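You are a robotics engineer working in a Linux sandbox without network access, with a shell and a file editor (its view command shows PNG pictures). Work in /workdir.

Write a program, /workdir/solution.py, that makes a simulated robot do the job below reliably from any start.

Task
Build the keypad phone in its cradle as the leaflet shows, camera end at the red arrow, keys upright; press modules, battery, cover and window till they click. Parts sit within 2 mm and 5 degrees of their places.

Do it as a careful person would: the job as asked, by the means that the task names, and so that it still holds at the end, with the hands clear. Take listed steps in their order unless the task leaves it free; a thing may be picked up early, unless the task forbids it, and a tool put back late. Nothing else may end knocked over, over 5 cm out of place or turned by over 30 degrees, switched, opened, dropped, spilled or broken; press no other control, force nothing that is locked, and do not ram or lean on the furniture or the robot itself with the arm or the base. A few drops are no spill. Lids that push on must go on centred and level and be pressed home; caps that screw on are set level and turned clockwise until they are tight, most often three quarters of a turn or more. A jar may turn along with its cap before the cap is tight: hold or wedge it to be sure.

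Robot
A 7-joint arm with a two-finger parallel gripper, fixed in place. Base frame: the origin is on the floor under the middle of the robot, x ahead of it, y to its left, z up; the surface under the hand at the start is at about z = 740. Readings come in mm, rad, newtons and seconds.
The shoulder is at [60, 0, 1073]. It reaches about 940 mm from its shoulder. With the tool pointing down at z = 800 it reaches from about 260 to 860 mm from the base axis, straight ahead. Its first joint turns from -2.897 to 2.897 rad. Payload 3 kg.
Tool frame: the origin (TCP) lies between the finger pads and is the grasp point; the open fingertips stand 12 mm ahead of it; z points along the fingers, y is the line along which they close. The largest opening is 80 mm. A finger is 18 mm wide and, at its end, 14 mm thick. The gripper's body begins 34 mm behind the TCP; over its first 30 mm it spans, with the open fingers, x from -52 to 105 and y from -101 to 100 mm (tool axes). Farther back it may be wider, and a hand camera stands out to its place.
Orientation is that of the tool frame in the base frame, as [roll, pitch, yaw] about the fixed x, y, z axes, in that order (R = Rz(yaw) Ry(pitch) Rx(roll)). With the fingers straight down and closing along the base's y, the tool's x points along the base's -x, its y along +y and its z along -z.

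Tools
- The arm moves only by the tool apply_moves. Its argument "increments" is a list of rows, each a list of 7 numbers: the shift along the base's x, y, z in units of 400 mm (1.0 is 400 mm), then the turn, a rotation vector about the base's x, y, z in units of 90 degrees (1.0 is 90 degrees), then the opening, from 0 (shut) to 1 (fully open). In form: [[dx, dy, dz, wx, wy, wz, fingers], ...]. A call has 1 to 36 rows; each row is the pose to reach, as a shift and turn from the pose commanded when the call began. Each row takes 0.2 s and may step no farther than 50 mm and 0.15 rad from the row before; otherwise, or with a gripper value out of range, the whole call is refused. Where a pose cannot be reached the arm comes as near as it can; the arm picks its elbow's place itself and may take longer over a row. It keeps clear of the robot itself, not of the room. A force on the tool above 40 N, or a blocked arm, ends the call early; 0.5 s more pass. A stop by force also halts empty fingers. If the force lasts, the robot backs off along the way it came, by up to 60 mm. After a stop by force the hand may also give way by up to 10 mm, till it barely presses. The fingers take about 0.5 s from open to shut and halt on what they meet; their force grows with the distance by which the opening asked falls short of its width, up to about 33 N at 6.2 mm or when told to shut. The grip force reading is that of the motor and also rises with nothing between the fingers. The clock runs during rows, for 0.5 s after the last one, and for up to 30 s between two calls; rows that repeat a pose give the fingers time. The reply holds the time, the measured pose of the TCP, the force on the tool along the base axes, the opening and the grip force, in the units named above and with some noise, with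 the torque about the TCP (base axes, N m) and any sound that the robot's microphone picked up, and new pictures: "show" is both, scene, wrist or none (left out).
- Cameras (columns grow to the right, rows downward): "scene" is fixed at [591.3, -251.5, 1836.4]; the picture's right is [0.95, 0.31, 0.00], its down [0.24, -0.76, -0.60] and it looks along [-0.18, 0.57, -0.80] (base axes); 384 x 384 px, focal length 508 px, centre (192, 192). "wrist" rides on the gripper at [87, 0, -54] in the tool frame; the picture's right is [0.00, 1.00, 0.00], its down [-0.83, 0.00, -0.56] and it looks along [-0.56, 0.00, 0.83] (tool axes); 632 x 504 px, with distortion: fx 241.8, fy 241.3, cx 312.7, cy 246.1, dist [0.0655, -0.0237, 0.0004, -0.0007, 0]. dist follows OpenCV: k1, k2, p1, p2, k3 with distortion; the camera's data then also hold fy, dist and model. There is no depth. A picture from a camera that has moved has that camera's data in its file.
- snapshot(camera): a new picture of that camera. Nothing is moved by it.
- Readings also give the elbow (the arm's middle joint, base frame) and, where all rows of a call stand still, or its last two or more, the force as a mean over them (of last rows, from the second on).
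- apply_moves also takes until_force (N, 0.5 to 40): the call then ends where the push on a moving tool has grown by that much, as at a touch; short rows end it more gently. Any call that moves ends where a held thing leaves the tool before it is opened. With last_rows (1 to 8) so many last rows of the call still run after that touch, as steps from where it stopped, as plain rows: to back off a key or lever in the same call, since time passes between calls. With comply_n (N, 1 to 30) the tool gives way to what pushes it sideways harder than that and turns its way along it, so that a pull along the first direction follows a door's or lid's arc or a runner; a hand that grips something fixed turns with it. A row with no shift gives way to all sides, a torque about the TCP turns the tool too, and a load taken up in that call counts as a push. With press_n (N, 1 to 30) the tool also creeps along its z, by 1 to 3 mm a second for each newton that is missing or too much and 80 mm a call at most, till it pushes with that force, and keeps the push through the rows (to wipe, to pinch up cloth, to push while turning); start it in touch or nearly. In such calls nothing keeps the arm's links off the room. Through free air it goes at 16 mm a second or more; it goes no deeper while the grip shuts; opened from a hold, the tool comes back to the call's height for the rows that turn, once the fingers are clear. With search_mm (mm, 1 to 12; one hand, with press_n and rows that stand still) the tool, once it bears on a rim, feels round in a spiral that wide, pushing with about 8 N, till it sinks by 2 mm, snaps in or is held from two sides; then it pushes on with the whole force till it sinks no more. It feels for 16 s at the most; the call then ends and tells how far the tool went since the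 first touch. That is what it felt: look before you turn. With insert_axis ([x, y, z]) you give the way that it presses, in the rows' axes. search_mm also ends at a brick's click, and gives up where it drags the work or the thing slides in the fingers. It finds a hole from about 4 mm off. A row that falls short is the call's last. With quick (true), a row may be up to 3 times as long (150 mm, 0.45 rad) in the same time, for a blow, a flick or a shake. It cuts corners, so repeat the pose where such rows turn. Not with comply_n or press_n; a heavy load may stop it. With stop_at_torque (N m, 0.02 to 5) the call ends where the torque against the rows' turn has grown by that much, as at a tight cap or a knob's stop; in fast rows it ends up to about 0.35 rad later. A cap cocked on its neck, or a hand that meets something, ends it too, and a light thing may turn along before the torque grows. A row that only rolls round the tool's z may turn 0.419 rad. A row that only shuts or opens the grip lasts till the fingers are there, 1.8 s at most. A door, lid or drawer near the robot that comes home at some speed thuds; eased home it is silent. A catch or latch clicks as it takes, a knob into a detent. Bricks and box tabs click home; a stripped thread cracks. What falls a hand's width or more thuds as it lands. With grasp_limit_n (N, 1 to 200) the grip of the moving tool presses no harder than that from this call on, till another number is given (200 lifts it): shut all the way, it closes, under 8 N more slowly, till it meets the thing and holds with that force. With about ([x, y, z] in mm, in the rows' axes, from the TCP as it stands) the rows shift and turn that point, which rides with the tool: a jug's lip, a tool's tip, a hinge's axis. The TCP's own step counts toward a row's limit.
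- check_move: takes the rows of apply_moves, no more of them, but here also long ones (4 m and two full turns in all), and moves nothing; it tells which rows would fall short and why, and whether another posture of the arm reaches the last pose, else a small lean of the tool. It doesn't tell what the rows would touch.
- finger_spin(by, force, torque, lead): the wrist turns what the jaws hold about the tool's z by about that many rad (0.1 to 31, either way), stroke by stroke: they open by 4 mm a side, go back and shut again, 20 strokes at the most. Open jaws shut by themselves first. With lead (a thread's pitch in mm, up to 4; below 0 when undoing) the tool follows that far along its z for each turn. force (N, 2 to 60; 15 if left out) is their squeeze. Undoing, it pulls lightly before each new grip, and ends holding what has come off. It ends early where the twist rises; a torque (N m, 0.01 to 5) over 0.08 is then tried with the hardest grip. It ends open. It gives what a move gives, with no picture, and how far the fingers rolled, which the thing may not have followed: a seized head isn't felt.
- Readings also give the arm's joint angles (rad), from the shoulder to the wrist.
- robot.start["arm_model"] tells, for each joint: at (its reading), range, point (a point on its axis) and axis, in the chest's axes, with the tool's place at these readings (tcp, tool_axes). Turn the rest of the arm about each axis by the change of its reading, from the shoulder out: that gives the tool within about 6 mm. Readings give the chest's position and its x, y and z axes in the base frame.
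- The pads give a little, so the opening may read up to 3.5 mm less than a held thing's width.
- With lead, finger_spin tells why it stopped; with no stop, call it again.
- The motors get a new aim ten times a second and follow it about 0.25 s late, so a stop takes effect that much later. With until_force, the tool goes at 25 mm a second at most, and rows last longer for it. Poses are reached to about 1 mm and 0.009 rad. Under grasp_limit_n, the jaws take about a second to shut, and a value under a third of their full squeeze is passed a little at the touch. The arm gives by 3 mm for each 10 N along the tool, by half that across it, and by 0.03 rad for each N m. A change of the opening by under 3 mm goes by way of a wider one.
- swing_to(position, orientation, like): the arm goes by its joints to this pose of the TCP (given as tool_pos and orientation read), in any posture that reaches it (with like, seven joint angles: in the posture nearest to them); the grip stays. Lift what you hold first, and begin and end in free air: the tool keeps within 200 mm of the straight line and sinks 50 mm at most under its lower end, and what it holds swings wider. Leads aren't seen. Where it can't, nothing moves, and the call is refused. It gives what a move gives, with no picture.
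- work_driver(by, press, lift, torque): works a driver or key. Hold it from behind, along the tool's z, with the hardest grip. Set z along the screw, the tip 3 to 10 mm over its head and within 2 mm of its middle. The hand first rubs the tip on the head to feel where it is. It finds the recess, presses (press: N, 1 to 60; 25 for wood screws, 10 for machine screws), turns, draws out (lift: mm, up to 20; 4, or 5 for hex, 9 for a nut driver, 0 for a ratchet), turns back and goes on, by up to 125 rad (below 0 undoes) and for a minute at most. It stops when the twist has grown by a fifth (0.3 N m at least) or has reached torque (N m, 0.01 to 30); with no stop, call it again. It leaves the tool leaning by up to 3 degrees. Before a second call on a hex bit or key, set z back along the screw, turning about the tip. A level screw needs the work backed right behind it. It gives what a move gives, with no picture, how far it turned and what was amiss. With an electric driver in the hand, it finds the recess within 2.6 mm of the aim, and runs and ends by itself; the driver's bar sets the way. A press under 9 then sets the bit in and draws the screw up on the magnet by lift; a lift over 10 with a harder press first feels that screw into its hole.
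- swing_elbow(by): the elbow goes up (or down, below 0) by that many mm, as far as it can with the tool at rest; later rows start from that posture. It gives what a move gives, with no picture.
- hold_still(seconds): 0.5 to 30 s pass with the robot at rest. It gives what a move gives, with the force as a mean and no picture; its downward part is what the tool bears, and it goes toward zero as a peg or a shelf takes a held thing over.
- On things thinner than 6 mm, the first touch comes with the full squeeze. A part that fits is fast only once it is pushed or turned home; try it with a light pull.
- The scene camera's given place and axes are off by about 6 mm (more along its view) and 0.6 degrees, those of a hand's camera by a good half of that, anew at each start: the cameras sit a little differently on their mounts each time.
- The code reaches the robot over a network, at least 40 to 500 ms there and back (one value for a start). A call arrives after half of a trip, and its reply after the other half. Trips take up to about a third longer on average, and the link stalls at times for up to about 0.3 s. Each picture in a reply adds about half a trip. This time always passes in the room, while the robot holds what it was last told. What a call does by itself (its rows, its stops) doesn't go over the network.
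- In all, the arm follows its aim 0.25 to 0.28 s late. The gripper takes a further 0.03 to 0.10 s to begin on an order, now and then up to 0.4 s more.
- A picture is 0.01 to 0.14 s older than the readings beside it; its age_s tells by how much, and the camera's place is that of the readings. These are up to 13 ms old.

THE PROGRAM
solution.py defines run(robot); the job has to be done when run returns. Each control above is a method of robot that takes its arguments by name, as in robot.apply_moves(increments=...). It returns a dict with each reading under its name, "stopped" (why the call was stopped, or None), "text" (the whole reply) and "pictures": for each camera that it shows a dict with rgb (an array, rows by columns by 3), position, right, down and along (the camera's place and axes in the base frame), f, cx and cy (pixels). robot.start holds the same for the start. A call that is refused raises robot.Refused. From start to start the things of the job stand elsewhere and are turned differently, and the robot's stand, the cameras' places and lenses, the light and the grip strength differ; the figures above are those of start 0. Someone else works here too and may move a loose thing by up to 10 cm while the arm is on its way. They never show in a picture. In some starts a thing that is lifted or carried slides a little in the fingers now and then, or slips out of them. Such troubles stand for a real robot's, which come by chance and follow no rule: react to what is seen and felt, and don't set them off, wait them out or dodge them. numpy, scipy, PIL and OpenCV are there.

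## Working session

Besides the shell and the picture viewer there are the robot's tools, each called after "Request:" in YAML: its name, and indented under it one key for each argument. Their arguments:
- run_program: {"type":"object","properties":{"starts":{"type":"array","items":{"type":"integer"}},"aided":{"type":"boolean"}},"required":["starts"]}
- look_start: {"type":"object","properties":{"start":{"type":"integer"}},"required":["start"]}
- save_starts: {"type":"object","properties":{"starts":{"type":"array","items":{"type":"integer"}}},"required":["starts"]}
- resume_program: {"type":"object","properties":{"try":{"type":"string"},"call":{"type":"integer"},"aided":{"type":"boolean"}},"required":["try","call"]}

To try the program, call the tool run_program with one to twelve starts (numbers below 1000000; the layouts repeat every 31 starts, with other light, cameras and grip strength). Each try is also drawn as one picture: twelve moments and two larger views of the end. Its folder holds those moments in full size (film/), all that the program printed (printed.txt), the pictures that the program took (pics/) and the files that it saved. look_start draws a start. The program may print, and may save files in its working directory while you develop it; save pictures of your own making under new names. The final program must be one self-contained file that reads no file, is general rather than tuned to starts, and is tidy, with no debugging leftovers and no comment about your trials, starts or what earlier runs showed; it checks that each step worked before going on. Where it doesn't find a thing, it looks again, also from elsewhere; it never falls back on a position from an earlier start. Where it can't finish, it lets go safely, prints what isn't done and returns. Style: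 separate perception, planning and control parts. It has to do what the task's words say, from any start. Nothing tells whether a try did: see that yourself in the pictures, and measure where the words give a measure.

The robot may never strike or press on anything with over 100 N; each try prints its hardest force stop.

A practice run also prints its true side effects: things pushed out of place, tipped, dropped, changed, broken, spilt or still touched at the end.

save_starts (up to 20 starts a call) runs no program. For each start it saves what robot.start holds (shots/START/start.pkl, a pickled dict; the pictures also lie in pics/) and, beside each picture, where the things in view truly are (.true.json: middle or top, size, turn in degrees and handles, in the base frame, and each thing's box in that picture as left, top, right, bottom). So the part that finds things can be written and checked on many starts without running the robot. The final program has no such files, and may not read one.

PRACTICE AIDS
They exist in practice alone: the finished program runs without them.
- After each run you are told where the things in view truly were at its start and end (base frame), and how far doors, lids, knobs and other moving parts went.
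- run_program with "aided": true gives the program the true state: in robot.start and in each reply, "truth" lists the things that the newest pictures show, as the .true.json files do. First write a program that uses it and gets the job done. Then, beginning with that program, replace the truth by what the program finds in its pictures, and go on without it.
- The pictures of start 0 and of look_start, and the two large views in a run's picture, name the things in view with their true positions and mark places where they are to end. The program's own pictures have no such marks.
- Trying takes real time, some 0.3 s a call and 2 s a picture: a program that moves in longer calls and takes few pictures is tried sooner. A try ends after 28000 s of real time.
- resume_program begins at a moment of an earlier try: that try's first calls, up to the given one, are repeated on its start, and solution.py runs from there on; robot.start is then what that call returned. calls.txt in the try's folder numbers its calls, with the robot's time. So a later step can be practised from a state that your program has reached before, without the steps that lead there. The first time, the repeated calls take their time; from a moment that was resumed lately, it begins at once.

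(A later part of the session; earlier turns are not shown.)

```bash
cd /workdir; cat src/h_job.py
```

```text
# ======================================================================================
# The job
# ======================================================================================

# The part in the hand: its pose in the tool frame, and the view of it as the fingers had just shut.
Hold = namedtuple("Hold", "shape pose view")

GRIP_FORCE = 22.0
MOST_ATTEMPTS = 24      # at one step

# Places to look at, to the right of and behind the cradle's middle, and how far the hand is turned for that.
SURVEY = [(-185, -60, 0), (185, -60, 0), (40, -50, deg(-60)), (-40, -50, deg(60))]
FARTHER = [(-300, 20, 0), (300, 20, 0), (-150, -170, 0), (150, -170, 0)]


def lift_of(shape, pose, seat):
    """How far the highest corner of a part's underside stands over its seat."""
    return (corners_of(shape, pose)[:, 2] - seat[2, 3]).max()


def is_seated(body, seat):
    error = offset(body.pose, seat)
    return (body.match > 0.4 and np.hypot(*error[:2]) < 1.5 and abs(error[5]) < deg(3)
            and (error[2] if body.shape.small else lift_of(body.shape, body.pose, seat)) < 1.1)


def is_near(shape, pose, seat):
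    error = offset(pose, seat)
    return np.hypot(*error[:2]) < 6 and abs(error[5]) < 0.3 and lift_of(shape, pose, seat) < 7


class Assembler:
    """Does the steps of the leaflet one by one, and checks each."""

    def __init__(self, robot):
        self.arm, self.start = Arm(robot), robot.start
        self.scene, self.hold, self.unheard, self.fumbles = None, None, 0, 0
        self.done, self.astray, self.stuck = set(), set(), set()
        self.attempts, self.snaps_at_grasp = Counter(), Counter()
        self.spots, self.drags = defaultdict(list), defaultdict(list)
        self.misses, self.phone_views = [], []

    def seat(self, step):
        return self.scene.poses[step.base] @ step.seat

    def travel(self, target, opening=None, look=False):
        """Goes up, across and down to the target, just high enough to pass over everything."""
        arm, hold = self.arm, self.hold
        points = hand_points(round(arm.gap if opening is None else opening))
        if hold:
            underside = grid_points(hold.pose, *(hold.shape.size[:2] / 2 + 4), 0.25).reshape(-1, 3)
            points = np.vstack([points, underside, box_corners(hold.shape.box(hold.pose))])
        relief = Relief(self.scene, [hold.shape] if hold else [])
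        poses = route(arm.aim, target, points, 6 if hold else 10, relief)
        across = poses[0], poses[0], *poses[3:-1:3], poses[-1], poses[-1]
        if relief.clearance(carry(target, points))[1] < 0:
            return arm.move(*across, step=25, opening=opening) and arm.move(target, step=5, until_force=4, look=look)
        return arm.move(*across, target, step=25, opening=opening, look=look)

    def look_from(self, target, opening=80):
        self.travel(target, opening, look=True)
        return self.arm.view or self.arm.look()

    # ---- finding things ------------------------------------------------------------------

    def find_cradle(self):
        """Looks down on where the scene camera points, then around that."""
        arm, camera = self.arm, self.start["pictures"]["scene"]
        table = 740.0
        middle = camera["position"] + camera["along"] * (table - camera["position"][2]) / camera["along"][2]
        for turn, nearer in product(deg([0, -18, 18, -36, 36]), (1, 0.8)):
            point = carry(level((0, 0, 0), turn), middle * (nearer, nearer, 1))
            view = arm.look(overlook(point, 360, bearing(point)), opening=80)
            arm.mount.tint = light_tint(view)
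            pose = find_cradle(view, table)
            if pose is not None:
                return flattened(pose, table), view
        return None, None

    def feel_table(self, cradle):
        """The table's height, from a touch on the cradle's plate."""
        arm, plate = self.arm, CRADLE.faces[0].z
        touch = within_reach(cradle @ fingertips_at(0, 0, plate, ACROSS))
        arm.move(raised(touch, 40), raised(touch, 14), opening=10)
        arm.move(raised(touch, -14), step=1.5, until_force=2)
        arm.glide(raised(arm.aim, -2), step=1, rest=2)
        table = arm.tool[2, 3] - TIP - plate
        arm.rise(30)
        return table

    def survey(self):
        """Finds the cradle and the parts, and calibrates the hand camera on them."""
        arm = self.arm
        cradle, first = self.find_cradle()
        if cradle is None:
            return False
        scene = self.scene = Scene(cradle)
        far = [arm.look(overlook(scene.spot(x, y), 295, scene.facing + turn)) for x, y, turn in SURVEY]
        body = Body(CRADLE, cradle, (20, 20, 3, 0.001, 0.001, 0.1))
        fit([body], [first], (3, 2))
        fit([body], [first, *far], (12, 8, 5, 3), calibrate=True)
        near = [arm.look(within_reach(body.pose @ fingertips_at(0, 0, 100, ACROSS + turn) @ frame((-55, 0, 0))))
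                for turn in deg([70, -70, 0])]
        table = self.feel_table(flattened(body.pose, body.pose[2, 3]))
        body = Body(CRADLE, body.pose, FLAT, prior=flattened(body.pose, table))
        fit([body], [first, *far], (5, 3, 2), calibrate=True)
        scene.poses[CRADLE] = flattened(body.pose, table)
        scene.map_ground([first, *far])
        parts = scene.identify([step.shape for step in STEPS], self.sights(far))
        scene.calibrate([part for part in parts if part.rating > 0.55], [first, *far], near)
        self.phone_views = near[-1:]
        return True

    def look_round(self, busy):
        """Brings the places of the parts that wait for their turn up to date, since someone may have moved one."""
        scene = self.scene
        views = [self.look_from(overlook(scene.spot(x, y), 295, scene.facing + turn)) for x, y, turn in SURVEY[:2]]
        waiting = [step.shape for step in STEPS if step.shape not in self.done and step.shape is not busy]
        for shape in (shape for shape in waiting if shape in scene.poses):
            if fit([Body(shape, scene.poses[shape], LYING)], views, (3, 2, 1.5))[0].match < 0.5:
                del scene.poses[shape]
        scene.identify([shape for shape in waiting if shape not in scene.poses], self.sights(views))

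    def sights(self, views):
        return [(view, self.scene.spot(175 * np.sign(x), -40), 240) for view, (x, _, _) in zip(views, SURVEY)]

    def likely_places(self, step, last):
        """Rough poses of a missing part, in groups by place: round where it was last known, then all over the table."""
        scene, shape, seat = self.scene, step.shape, self.seat(step)
        outlooks = [(last[:3, 3], 200, turn, 110) for turn in deg([0, 60])] if last is not None else []
        outlooks += [(scene.spot(x, y), 295, turn, 200) for x, y, turn in SURVEY + FARTHER]
        for point, distance, turn, radius in outlooks:
            point = np.r_[point[:2], scene.table + 9]
            view = self.look_from(clear_of_things(overlook(point, distance, scene.facing + turn), Relief(scene)))
            found = guesses(view, shape, point, radius)
            if distance > 200:
                yield from grouped([(score, pose) for score, pose in found if not scene.taken(shape, pose)
                                    and spare_reach(downward(pose[:3, 3], 0)) > -20], shape)[:2]
            else:
                if apart(seat, frame(point)) < radius + 30:
                    found += [*guesses(view, shape, seat[:3, 3], 60), (0.4, seat)]
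                yield from grouped(found, shape)[:3]

    def track_down(self, step, last):
        """Looks from all sides at one likely place after the other; returns the views that show the part, or None."""
        scene, shape = self.scene, step.shape
        seen, best = [], (0.5, None, None)
        for poses in self.likely_places(step, last):
            if any(apart(poses[0], pose) < 6 for pose in seen):
                continue
            seen.append(poses[0])
            scene.poses[shape] = poses[0]
            relief = Relief(scene)
            point = np.r_[poses[0][:2, 3], max(carry(poses[0], shape.face_z * UP)[2], relief.at(poses[0][:3, 3]))]
            views = [self.look_from(tool) for tool in (close_view(point, scene.facing, relief), *side_views(point, relief))]
            del scene.poses[shape]
            body = examine(shape, poses, views, Relief(scene))
            expected = last is not None and apart(body.pose, last) < 25 and len(self.misses) < 2
            rating = body.rating + 0.15 * (expected or shape in (SHELL, BOARD, COVER))
            best = max(best, (rating, body.pose, views), key=lambda option: option[0])
            if rating > 0.72:
                break
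        _, pose, views = best
        if views:
            scene.note(shape, turned_like(shape, pose, self.seat(step)) if tilt_of(pose) < 1.2 else pose)
        return views

    def sight(self, step):
        """Brings the pose of a loose part up to date; returns the close views that show it, or None if two searches fail."""
        scene, shape = self.scene, step.shape
        last = scene.poses.get(shape)
        if last is not None and shape not in self.astray:
            view = self.look_from(close_view(last[:3, 3], scene.facing, Relief(scene)))
            body = recognise(shape, last, view, Relief(scene, [shape]), scene.boxes(without=[shape]))
            if body:
                scene.poses[shape] = body.pose
                return [view]
        self.astray.discard(shape)
        scene.poses.pop(shape, None)
        return self.track_down(step, last) or self.track_down(step, last)

    def find_base(self, shape, views):
        """Brings the pose of something that parts are built onto up to date, and that of the parts clicked into it."""
        scene = self.scene
        body = Body(shape, scene.poses[shape], (1, 1, *FLAT[2:5], 0.02))
        fit([body], views, (4, 3, 2, 1.5), scene.boxes(without=[shape, *([self.hold.shape] if self.hold else [])]))
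        scene.poses[shape] = body.pose
        for step in STEPS:
            if step.base is shape and step.clicks and step.shape in self.done:
                scene.poses[step.shape] = self.seat(step)
        return body

    # ---- handling parts ------------------------------------------------------------------

    def grasp(self, shape, grip, views):
        """Takes a part that was just seen in the views; tells whether it is in the hand."""
        arm, scene = self.arm, self.scene
        pose, blockers = scene.poses[shape], scene.boxes(without=[shape])
        target = pose @ grip.pose
        hover = box_corners(shape.box(pose))[:, 2].max() + 3 - carry(target, hand_points(grip.width))[:, 2].min()
        view = self.look_from(backed_off(target, max(hover, 8)), grip.width + 2 * grip.room)
        if view.faces(pose):
            body = measure(shape, pose, [*views, view], blockers, spread=FLAT if tilt_of(pose) < 1e-3 else STEADY)
            if fit([Body(shape, body.pose, FLAT)], [view], (1.5,), blockers)[0].match < 0.35 and not self.misses:
                self.misses.append(target)
                return False
            pose = scene.poses[shape] = body.pose
        self.misses.append(target)
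        if not arm.reach_down(pose @ grip.pose):
            arm.rise()
            return False
        arm.shut(GRIP_FORCE)
        if not max(grip.width - 7, 1) < arm.gap < grip.width + 2.5:
            arm.let_go()
            return False
        self.misses, self.snaps_at_grasp[shape] = [], arm.snaps
        lying = offset(pose, arm.tool @ inverse(grip.pose))
        across = np.abs(grip.pose[:3, 1]) > 0.5
        lying[:3][across], lying[3:][~across] = 0, 0
        expected = arm.tool @ inverse(grip.pose) @ frame(lying[:3], lying[3:])
        spread = (*np.where(across, 1, 0.002), 1e-4, 1e-4, 0.01)
        held = fit([Body(shape, expected, spread)], [arm.view], (3, 2, 1.5), blockers)[0]
        self.hold = Hold(shape, inverse(arm.tool) @ held.pose, arm.view)
        return True

    def bring(self, target, look=False):
        """Carries the held part to the target; if it falls on the way, notes about where."""
        arm, hold, start = self.arm, self.hold, self.arm.tool
        for _ in range(2):
            arrived = self.travel(target, look=look)
            if not arrived:
                arm.move(rest=4)
            if abs(arm.gap - hold.view.gap) > min(3, hold.view.gap / 2):
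                back = (start - arm.tool)[:3, 3] * min(40 / max(apart(start, arm.tool), 1), 1)
                self.scene.poses[hold.shape] = flattened(shifted(arm.tool @ hold.pose, back), self.scene.table)
                self.astray.add(hold.shape)
                self.hold = None
                arm.rise(30)
            if arrived or not self.hold:
                break
        return arrived and bool(self.hold)

    def release(self, back=-0.4):
        self.scene.poses[self.hold.shape] = self.arm.let_go(back) @ self.hold.pose
        self.hold = None

    def lay_down(self, step):
        """Puts the held part on a free spot from which it can be taken afresh, or failing that where the hand is."""
        arm, hold = self.arm, self.hold
        spot = choose_spot(step, hold.pose, round(arm.gap), arm.tool @ hold.pose, self.seat(step),
                           Relief(self.scene, [hold.shape]), self.spots[hold.shape])
        if spot is not None and self.bring(raised(spot, 5)):
            arm.bear_down(2, spot[2, 3] - 4)
        elif self.hold:
            arm.move(raised(arm.aim, self.scene.table - arm.aim[2, 3]), step=2.5, until_force=2)
        if self.hold:
            self.release(0.6)
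            self.spots[hold.shape].append(flattened(self.scene.poses[hold.shape], 0))

    def drag(self, step):
        """Draws a part into the open under the shut fingertips; False if there is no way to."""
        arm, scene, shape = self.arm, self.scene, step.shape
        pad, shift = choose_drag(step, scene.poses[shape], Relief(scene, [shape]), self.drags[shape])
        if pad is None:
            return False
        self.misses.append(pad)
        self.drags[shape].append((scene.poses[shape], shift))
        self.travel(raised(pad, 10), opening=0)
        arm.move(raised(pad, -10), step=2.5, until_force=2)
        arm.move(shifted(arm.aim, shift), step=3, press_n=4, comply_n=10)
        arm.rise(20)
        scene.poses[shape] = shifted(scene.poses[shape], shift)
        return True

    def insert(self, step):
        """Carries the held part to its seat and lets it down there; not if it has slid in the fingers or the way is barred."""
        arm = self.arm

        def over_seat(height):
            place = raised(self.seat(step), height)
            return tipped_into_reach(place @ inverse(self.hold.pose), place[:3, 3])

        if not self.bring(over_seat(step.entry + 6.5), look=True):
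            return False
        view, (shape, before, first_view) = arm.view, self.hold
        pose = slid_pose(shape, before, first_view, view)
        moved = np.linalg.norm(corners_of(shape, pose) - corners_of(shape, before), axis=1).max()
        self.hold = Hold(shape, pose, view)
        if moved > 1.2 and self.attempts[shape] < 6:
            return False
        view.blockers.append(step.shape.box(view.tool @ pose, 0.5))
        self.find_base(step.base, [*self.phone_views, view])
        arm.settle(over_seat(step.entry), 0.2, max(step.shape.size) / 2)
        arm.bear_down(3, over_seat(-1.5)[2, 3])
        self.release()
        return True

    def inspect(self, step):
        """Looks at a part that lies at its seat, from the side and from above, and at what it is built onto."""
        scene, shape = self.scene, step.shape
        aside = within_reach(self.seat(step) @ fingertips_at(0, 0, 16, ACROSS))
        views = [self.look_from(aside), self.look_from(close_view(self.seat(step)[:3, 3], scene.facing, Relief(scene)))]
        self.phone_views = views[1:]
        self.find_base(step.base, views)
        blockers = scene.boxes(without=[shape])
        body = max((measure(shape, pose, views, blockers, (3, 3, 2)) for pose in (scene.poses[shape], self.seat(step))),
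                   key=lambda body: body.match)
        scene.poses[shape] = body.pose
        return body, views

    def push_home(self, step, rub):
        """Presses a part with the fingertips; one that lies beside its seat is first drawn there with a light push."""
        arm, seat = self.arm, self.seat(step)
        pose = self.scene.poses[step.shape]
        pad = fingertips_at(0, step.press[0], step.shape.size[2], ACROSS)
        start, end = (tipped_into_reach(flattened(p, seat[2, 3]) @ pad, seat[:3, 3]) for p in (pose, seat))
        lift, lowest = max(lift_of(step.shape, pose, seat), 1.5), end[2, 3] - 1
        self.travel(raised(start, lift + 4), opening=step.press[1])
        arm.glide(raised(start, lift + 1.5), rest=1)
        snaps = arm.snaps
        if rub and not arm.bear_down(2.5, lowest):
            arm.glide(raised(end, arm.aim[2, 3] - end[2, 3]), step=0.8, turn=0.02, rest=2)
            if arm.snaps == snaps and arm.force[2] > 1.5:
                arm.wiggle(1.8)
        if arm.snaps == snaps:
            arm.bear_down(step.force, lowest)
        if arm.snaps > snaps:
            arm.glide(raised(arm.aim, -1.5), rest=2)
        arm.rise()

    def secure(self, step):
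        """Sees to it that a part at its seat is home; tells whether it is."""
        arm, shape = self.arm, step.shape
        for pushes in range(4):
            body, views = self.inspect(step)
            seat = self.seat(step)
            near = body.match > 0.3 and is_near(shape, body.pose, seat)
            clicked = arm.snaps > self.snaps_at_grasp[shape] and (pushes > 0 or body.pose[2, 3] < seat[2, 3] + 1.1)
            if near and (clicked if step.clicks else is_seated(body, seat)):
                self.done.add(shape)
                self.scene.poses[shape] = flattened(seat if step.clicks else body.pose, seat[2, 3])
                if any(other.base is shape for other in STEPS):
                    self.find_base(shape, views)
                self.review(views)
                return True
            if pushes == 3 or not near:
                return False
            self.push_home(step, rub=pushes > 0 or apart(body.pose, seat) > 0.7)

    def review(self, views):
        """Checks that the keypads, which only lie in their places, are still there until they are covered."""
        scene = self.scene
        for step in STEPS:
            shape = step.shape
            if shape in (CALL_KEYS, NUMBER_KEYS) and shape in self.done and COVER not in self.done:
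                body = measure(shape, scene.poses[shape], views, scene.boxes(without=[shape]), (2, 2, 1))
                if not is_seated(body, self.seat(step)):
                    self.done.remove(shape)
                    self.astray.add(shape)

    def clicks_missing(self):
        """How many more parts have gone in than were heard to click and not heard to come loose."""
        return sum(step.clicks for step in STEPS if step.shape in self.done) - (self.arm.snaps - self.arm.pops + self.unheard)

    def press_again(self):
        """After something has come loose, presses the parts that lie open until the clicks add up.
        If they don't, a part that is seen to be out of its seat has to be fitted again."""
        fitted = [step for step in STEPS if step.shape in self.done]
        exposed = [step for index, step in enumerate(fitted) if step.clicks and not any(
            covers(later.shape, self.seat(later), self.seat(step)[:3, 3]) for later in fitted[index + 1:])]
        for _ in range(3):
            pops = self.arm.pops
            for step in exposed:
                if self.clicks_missing() > 0:
                    self.push_home(step, rub=False)
            if self.arm.pops == pops:
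                break
        for step in exposed:
            if self.clicks_missing() > 0 and not is_seated(self.inspect(step)[0], self.seat(step)):
                self.done.remove(step.shape)
                self.snaps_at_grasp[step.shape] = self.arm.snaps
        self.unheard += self.clicks_missing()

    def attempt(self, step):
        """One go at a step, from wherever its part lies now; False if that can't be found."""
        scene, shape = self.scene, step.shape
        self.attempts[shape] += 1
        if self.attempts[shape] % 4 == 2:
            self.look_round(shape)
        views = self.sight(step)
        if views is None:
            return False
        pose, seat = scene.poses[shape], self.seat(step)
        if shape is COVER and self.attempts[shape] > 1 and apart(pose, seat) > 110:
            self.review([self.look_from(close_view(seat[:3, 3], scene.facing, Relief(scene)))])
            if not self.done >= {CALL_KEYS, NUMBER_KEYS}:
                return True
        if shape in self.stuck or not is_near(shape, pose, seat):
            relief = Relief(scene, [shape])
            grip, fitting = choose_grip(step, pose, seat, relief, self.misses)
            hemmed = self.fumbles >= 2 or fault(pose @ grip.pose, grip.width + 2 * grip.room, relief) > 5
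            dragged = hemmed and self.drag(step)
            fumbled = not dragged and not self.grasp(shape, grip, views)
            self.fumbles = self.fumbles + 1 if fumbled else 0
            if dragged or fumbled:
                self.astray.add(shape)
                return True
            self.stuck.discard(shape)
            if not (fitting and self.insert(step)):
                if self.hold:
                    self.lay_down(step)
                return True
        if not self.secure(step):
            self.stuck.add(shape)
            self.astray.add(shape)
        return True

    def steps_left(self):
        return [step for step in STEPS if step.shape not in self.done]

    def build(self):
        """Goes on until all is done, or a part can't be found or fitted."""
        going = self.survey()
        while going and self.steps_left():
            step = self.steps_left()[0]
            going = self.attempts[step.shape] < MOST_ATTEMPTS and self.attempt(step)
            if step.shape in self.done:
                self.press_again()

    def withdraw(self):
        """Lays down what may still be in the hand, and takes the hand clear."""
        if self.hold:
            self.lay_down(self.steps_left()[0])
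        if self.scene:
            self.travel(downward(self.scene.spot(0, -100) + 170 * UP, self.scene.facing + np.pi), opening=80)


def run(robot):
    assembler = Assembler(robot)
    try:
        assembler.build()
    except robot.Refused as refusal:
        print("A move was refused:", refusal)
    assembler.withdraw()
    left = [step.shape.name for step in assembler.steps_left()]
    print("Not done: " + ", ".join(left) if left else "The phone is assembled.")
```

```bash
cd /workdir; cat src/a_geometry.py src/g_arm.py; cat dev/mc.py
```

```text
"""Assembles the keypad phone in its cradle, in the order of the leaflet.

Parts: geometry helpers, shape models, perception, planning, control, and the job itself.
Lengths are in mm, angles in rad; poses are 4 x 4 matrices in the base frame.
"""
from collections import Counter, defaultdict, namedtuple
from copy import copy
from functools import lru_cache
from itertools import product

import cv2
import numpy as np
from scipy.spatial.transform import Rotation

# ======================================================================================
# Geometry
# ======================================================================================

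UP = np.array([0.0, 0.0, 1.0])
deg = np.radians


def frame(position=(0, 0, 0), turn=(0, 0, 0)):
    """The pose with this position and this rotation (a vector or a matrix)."""
    turn = np.asarray(turn, float)
    pose = np.eye(4)
    pose[:3, :3] = turn if turn.ndim == 2 else cv2.Rodrigues(turn)[0]
    pose[:3, 3] = position
    return pose


def level(position, yaw):
    return frame(position, (0, 0, yaw))


def downward(position, yaw, lean=0.0):
    """A tool pose with the fingers down and the tool's x at this yaw, then leaned about the closing axis."""
    return level(position, yaw) @ frame(turn=(np.pi, 0, 0)) @ frame(turn=(0, lean, 0))


def inverse(pose):
    return frame(-pose[:3, :3].T @ pose[:3, 3], pose[:3, :3].T)


def carry(pose, points):
    return np.asarray(points, float) @ pose[:3, :3].T + pose[:3, 3]


def unit(vectors):
    return vectors / np.maximum(np.linalg.norm(vectors, axis=-1, keepdims=True), 1e-9)


def carry_all(poses, points):
    return points @ poses[:, :3, :3].transpose(0, 2, 1) + poses[:, None, :3, 3]


def shifted(pose, by):
    return frame(pose[:3, 3] + by, pose[:3, :3])


def raised(pose, by):
    return shifted(pose, by * UP)


def turn_of(matrix):
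    return Rotation.from_matrix(matrix[:3, :3]).as_rotvec()


def offset(pose, reference):
    """Shift and turn of a pose from a reference, in the reference's axes."""
    relative = inverse(reference) @ pose
    return np.r_[relative[:3, 3], turn_of(relative)]


def yaw_of(pose):
    return np.arctan2(pose[1, 0], pose[0, 0])


def flattened(pose, height):
    return level((*pose[:2, 3], height), yaw_of(pose))


def squared_up(pose, pivot):
    """The pose, turned about a point of its own so that the most nearly upright of its axes is upright."""
    axis = np.abs(pose[2, :3]).argmax()
    turn = Rotation.align_vectors([UP], [pose[:3, axis] * np.sign(pose[2, axis])])[0].as_matrix()
    return frame(carry(pose, pivot), turn @ pose[:3, :3]) @ frame(-pivot)


def apart(pose, other):
    """The distance between two poses, seen from above."""
    return np.hypot(*(pose - other)[:2, 3])


def tilt_of(pose):
    return np.arccos(np.clip(pose[2, 2], -1, 1))


def wrap(angle):
    return (angle + np.pi) % (2 * np.pi) - np.pi


def heading(angle):
    return np.array([np.cos(angle), np.sin(angle), 0.0])


def bearing(point):
    return np.arctan2(point[1], point[0])


def interpolate(waypoints, step, turn):
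    """Poses along the straight lines between the waypoints, at most `step` and `turn` apart, without the first."""
    poses = []
    for here, there in zip(waypoints, waypoints[1:]):
        shift, spin = there[:3, 3] - here[:3, 3], turn_of(there[:3, :3] @ here[:3, :3].T)
        count = max(1, int(np.ceil(max(np.linalg.norm(shift) / step, np.linalg.norm(spin) / turn))))
        poses += [frame(here[:3, 3] + shift * k, frame(turn=spin * k)[:3, :3] @ here[:3, :3])
                  for k in np.arange(1, count + 1) / count]
    return poses


Box = namedtuple("Box", "pose low high")


def box_corners(box):
    return carry(box.pose, [[x, y, z] for x in (box.low[0], box.high[0])
                            for y in (box.low[1], box.high[1]) for z in (box.low[2], box.high[2])])


def hidden_by(box, eye, points):
    """Which of the points the box hides from the eye."""
    back = inverse(box.pose)
    start = carry(back, eye)
    ray = carry(back, points) - start
    ray = np.where(np.abs(ray) < 1e-9, 1e-9, ray)
    a, b = (np.asarray(box.low) - start) / ray, (np.asarray(box.high) - start) / ray
    enter, leave = np.minimum(a, b).max(-1), np.maximum(a, b).min(-1)
    return (enter < leave) & (enter < 0.998) & (leave > 0)




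# ======================================================================================
# Control
# ======================================================================================

class Arm:
    """The robot, moved by absolute poses of its tool."""

    GIVE = 0.3              # mm by which the arm gives along the tool for each newton

    def __init__(self, robot):
        self.robot, self.mount = robot, Mount()
        self.chance = np.random.default_rng(0)
        self.bias = np.zeros(3)
        self.opening = min(robot.start["finger_gap"], 80.0)
        self.snaps = self.pops = 0
        self.read(robot.start)
        self.aim = self.tool

    def read(self, reply):
        """Takes in a reply.  The tool's pose is kept in the frame in which the hand camera's place is given."""
        self.gap, self.view = reply["finger_gap"], None
        self.force = np.array(reply.get("mean force") or reply["contact_force"], float)
        text = reply.get("text") or ""
        heard = " ".join(line for line in text.splitlines() if line.startswith("heard"))
        self.snaps += heard.count("snap") + heard.count("click")
        self.pops += heard.count("pop")
        self.halted = bool(reply.get("stopped")) or "out of reach" in text
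        picture = (reply.get("pictures") or {}).get("wrist")
        if picture is None:
            self.tool = frame(reply["tool_pos"] + self.bias, Rotation.from_euler("xyz", reply["orientation"]).as_matrix())
        else:
            self.view = View(picture, self.gap, self.mount)
            self.tool, self.bias = self.view.tool, self.view.tool[:3, 3] - reply["tool_pos"]

    def rows_to(self, poses):
        return [[*((pose[:3, 3] - self.aim[:3, 3]) / 400).tolist(),
                 *(turn_of(pose[:3, :3] @ self.aim[:3, :3].T) / (np.pi / 2)).tolist(),
                 float(np.clip(self.opening / 80, 0, 1))] for pose in poses]

    def send(self, poses, **options):
        """One call.  Rows count from the pose last commanded, which is not reported and so is followed here."""
        self.read(self.robot.apply_moves(increments=self.rows_to(poses), **options))
        loaded = np.linalg.norm(self.force) > 2.5
        if self.halted:
            self.aim = self.tool
        elif "press_n" in options:
            self.aim = raised(self.tool, -self.GIVE * self.force[2])
        elif loaded:
            self.aim = poses[-1]
        else:
            lag = offset(self.tool, poses[-1])
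            lag *= 0.35 if np.linalg.norm(lag[:3]) < 2 else 1
            self.aim = poses[-1] @ frame(lag[:3], lag[3:])
        return not self.halted

    def move(self, *waypoints, step=40.0, turn=0.13, opening=None, rest=0, look=False, **options):
        """Goes through the waypoints in straight lines; tells whether nothing halted it."""
        if opening is not None:
            self.opening = opening
        poses = interpolate([self.aim, *waypoints], step, turn) or [self.aim]
        poses += poses[-1:] * max(rest, look)
        while poses:
            batch, poses = poses[:36], poses[36:]
            if not self.send(batch, **({"show": "wrist"} if look and not poses else {}), **options):
                return False
        return True

    def glide(self, *waypoints, step=4.0, **options):
        """Like move, but with the compliant controller, whose short steps land more exactly."""
        return self.move(*waypoints, step=step, comply_n=30, **options)

    def look(self, *waypoints, **options):
        self.move(*waypoints, look=True, **options)
        if self.view is None:
            self.move(look=True)
        return self.view

    def settle(self, target, tolerance=0.2, lever=20.0, tries=10):
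        """Brings the tool to rest on the target.  Tiny steps are not followed, so each try swings out and back."""
        self.glide(target, rest=1)
        for count in range(tries):
            error = offset(self.tool, target)
            if np.hypot(*error[:2]) + lever * max(abs(error[5]) - 0.004, 0) < tolerance * (1 + count / tries):
                return True
            aim = self.aim @ frame(-error[:3] / (1.5 + count), -error[3:] / (1.5 + count))
            swing = self.chance.choice((-1, 1), 3) * self.chance.uniform(1.3, 2.5, 3)
            swing[:2] *= np.abs(self.tool[:2, 3] - target[:2, 3]) > tolerance / 2
            self.send([shifted(aim, (*swing[:2], 0)), aim], comply_n=30)
        return False

    def reach_down(self, target):
        """Lowers the open fingers round a part; tells whether they got there without meeting anything."""
        if not self.move(backed_off(target, 2), step=2.5, until_force=4):
            return False
        self.glide(target, rest=2)
        for _ in range(4):
            error = offset(self.tool, target)
            if abs(error[2]) < 0.25 and abs(error[1]) < 0.6 or self.force[2] > 2:
                break
            self.send([raised(self.aim, 2), self.aim @ frame(-error[:3] / 2)], comply_n=30)
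        return abs(offset(self.tool, target)[2]) < 1

    def bear_down(self, force, lowest):
        """Goes down in short steps until the tool pushes with the force, is as low as that, or something clicks."""
        snaps = self.snaps
        for _ in range(30):
            missing = force - self.force[2]
            if missing <= 0 or self.snaps > snaps or self.tool[2, 3] <= lowest:
                break
            stride = max(0.8, 0.25 * missing * (self.force[2] > 2))
            if not self.glide(raised(self.aim, -stride), rest=2):
                break
        return self.snaps > snaps

    def wiggle(self, radius):
        """Rubs round in a widening spiral at the same height, and comes back."""
        centre = self.aim
        self.glide(*(shifted(centre, radius * min(0.5 + k / 16, 1) * heading(k * np.pi / 4)) for k in range(16)),
                   centre, rest=2)

    def shut(self, force):
        self.move(opening=0, grasp_limit_n=force, rest=6, look=True)

    def let_go(self, back=-0.4):
        """Takes the push off what is held and comes back by so much more; then opens a little and rises clear of it."""
        if self.force[2] > 1.5:
            self.glide(raised(self.aim, self.GIVE * self.force[2] + back), rest=2)
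        self.move(opening=self.gap + 3, rest=3)
        released = self.tool
        self.rise()
        return released

    def rise(self, by=12.0):
        self.move(raised(self.aim, by), step=4)
from lib import *
import time
seed,secs=int(sys.argv[1]),float(sys.argv[2]); rng=np.random.default_rng(seed)
runs=[os.path.basename(d) for d in sorted(glob.glob('/workdir/runs/0[23]*')) if glob.glob(d+'/state1[0-4].pkl') and not os.path.basename(d)[:3] in('030','031','034','035','036','037')]
def first(run): return min(int(f.split('state')[-1][:-4]) for f in glob.glob(f'/workdir/runs/{run}/state*.pkl'))
def case(k):
    rng=np.random.default_rng(k)
    while True:
        run=runs[rng.integers(len(runs))]; S=scene_of(state(run,first(run))); i=rng.choice([0,0,0,11,11,6,6,*range(13)]); st=STEPS[i]; sh=st.shape
        if any(s.shape not in S.poses for s in STEPS): continue
        for s in STEPS[:i]: S.poses[s.shape]=S.poses[s.base]@s.seat
        R=Relief(S,[sh]); p0=S.poses[sh]
        for _ in range(20):
            p=level(p0[:3,3]+rng.uniform(40,100)*heading(rng.uniform(0,6.3)),yaw_of(p0)+(rng.uniform(-3.14,3.14) if sh in(SHELL,COVER) else rng.normal(0,.4)))
            h=R.at(grid_points(p,*(sh.size[:2]/2+2),.5)); P=grid_points(p,*(sh.size[:2]/2+4),.2)
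            if h.max()>S.table+6 or S.clutter[S.cells(P,S.CELL)].max()>0 or .02<np.mean(h>S.table+1)<.5: continue
            return run,S,st,flattened(p,h.max()),R,rng
def play(k,verbose=False):
    run,S,st,p,R,rng=case(k); sh=st.shape; goal=S.poses[st.base]@st.seat; tried=[]; path=[]
    if awkwardness(st,p,R)<1: return 0,None
    for n in range(9):
        g,fit_=choose_grip(st,p,goal,R,[]); f=fault(p@g.pose,g.width+2*g.room,R); q=inverse(S.poses[CRADLE])@p
        path.append('(%.0f %.0f y%.0f f%.0f)'%(*q[:2,3],np.degrees(yaw_of(q)),f))
        if f<=5: return n,(k,run,sh.name,path) if n else None
        pad,shift=choose_drag(st,p,R,tried)
        if pad is None: return 99,(k,run,sh.name,path,'no drag',round(spare_reach(downward(p[:3,3],0))))
        tried.append((p,shift)); p=shifted(p,shift*rng.uniform(.45,.8)); p=flattened(p,min(p[2,3],R.under(sh,p)))
    return 9,(k,run,sh.name,path)
if __name__=='__main__':
    t=time.time(); C=Counter(); k=seed
    while time.time()-t<secs:
        n,info=play(k); C[n]+=1; k+=1
        if info: print(n,info,flush=True)
    print(C,len(runs))
```

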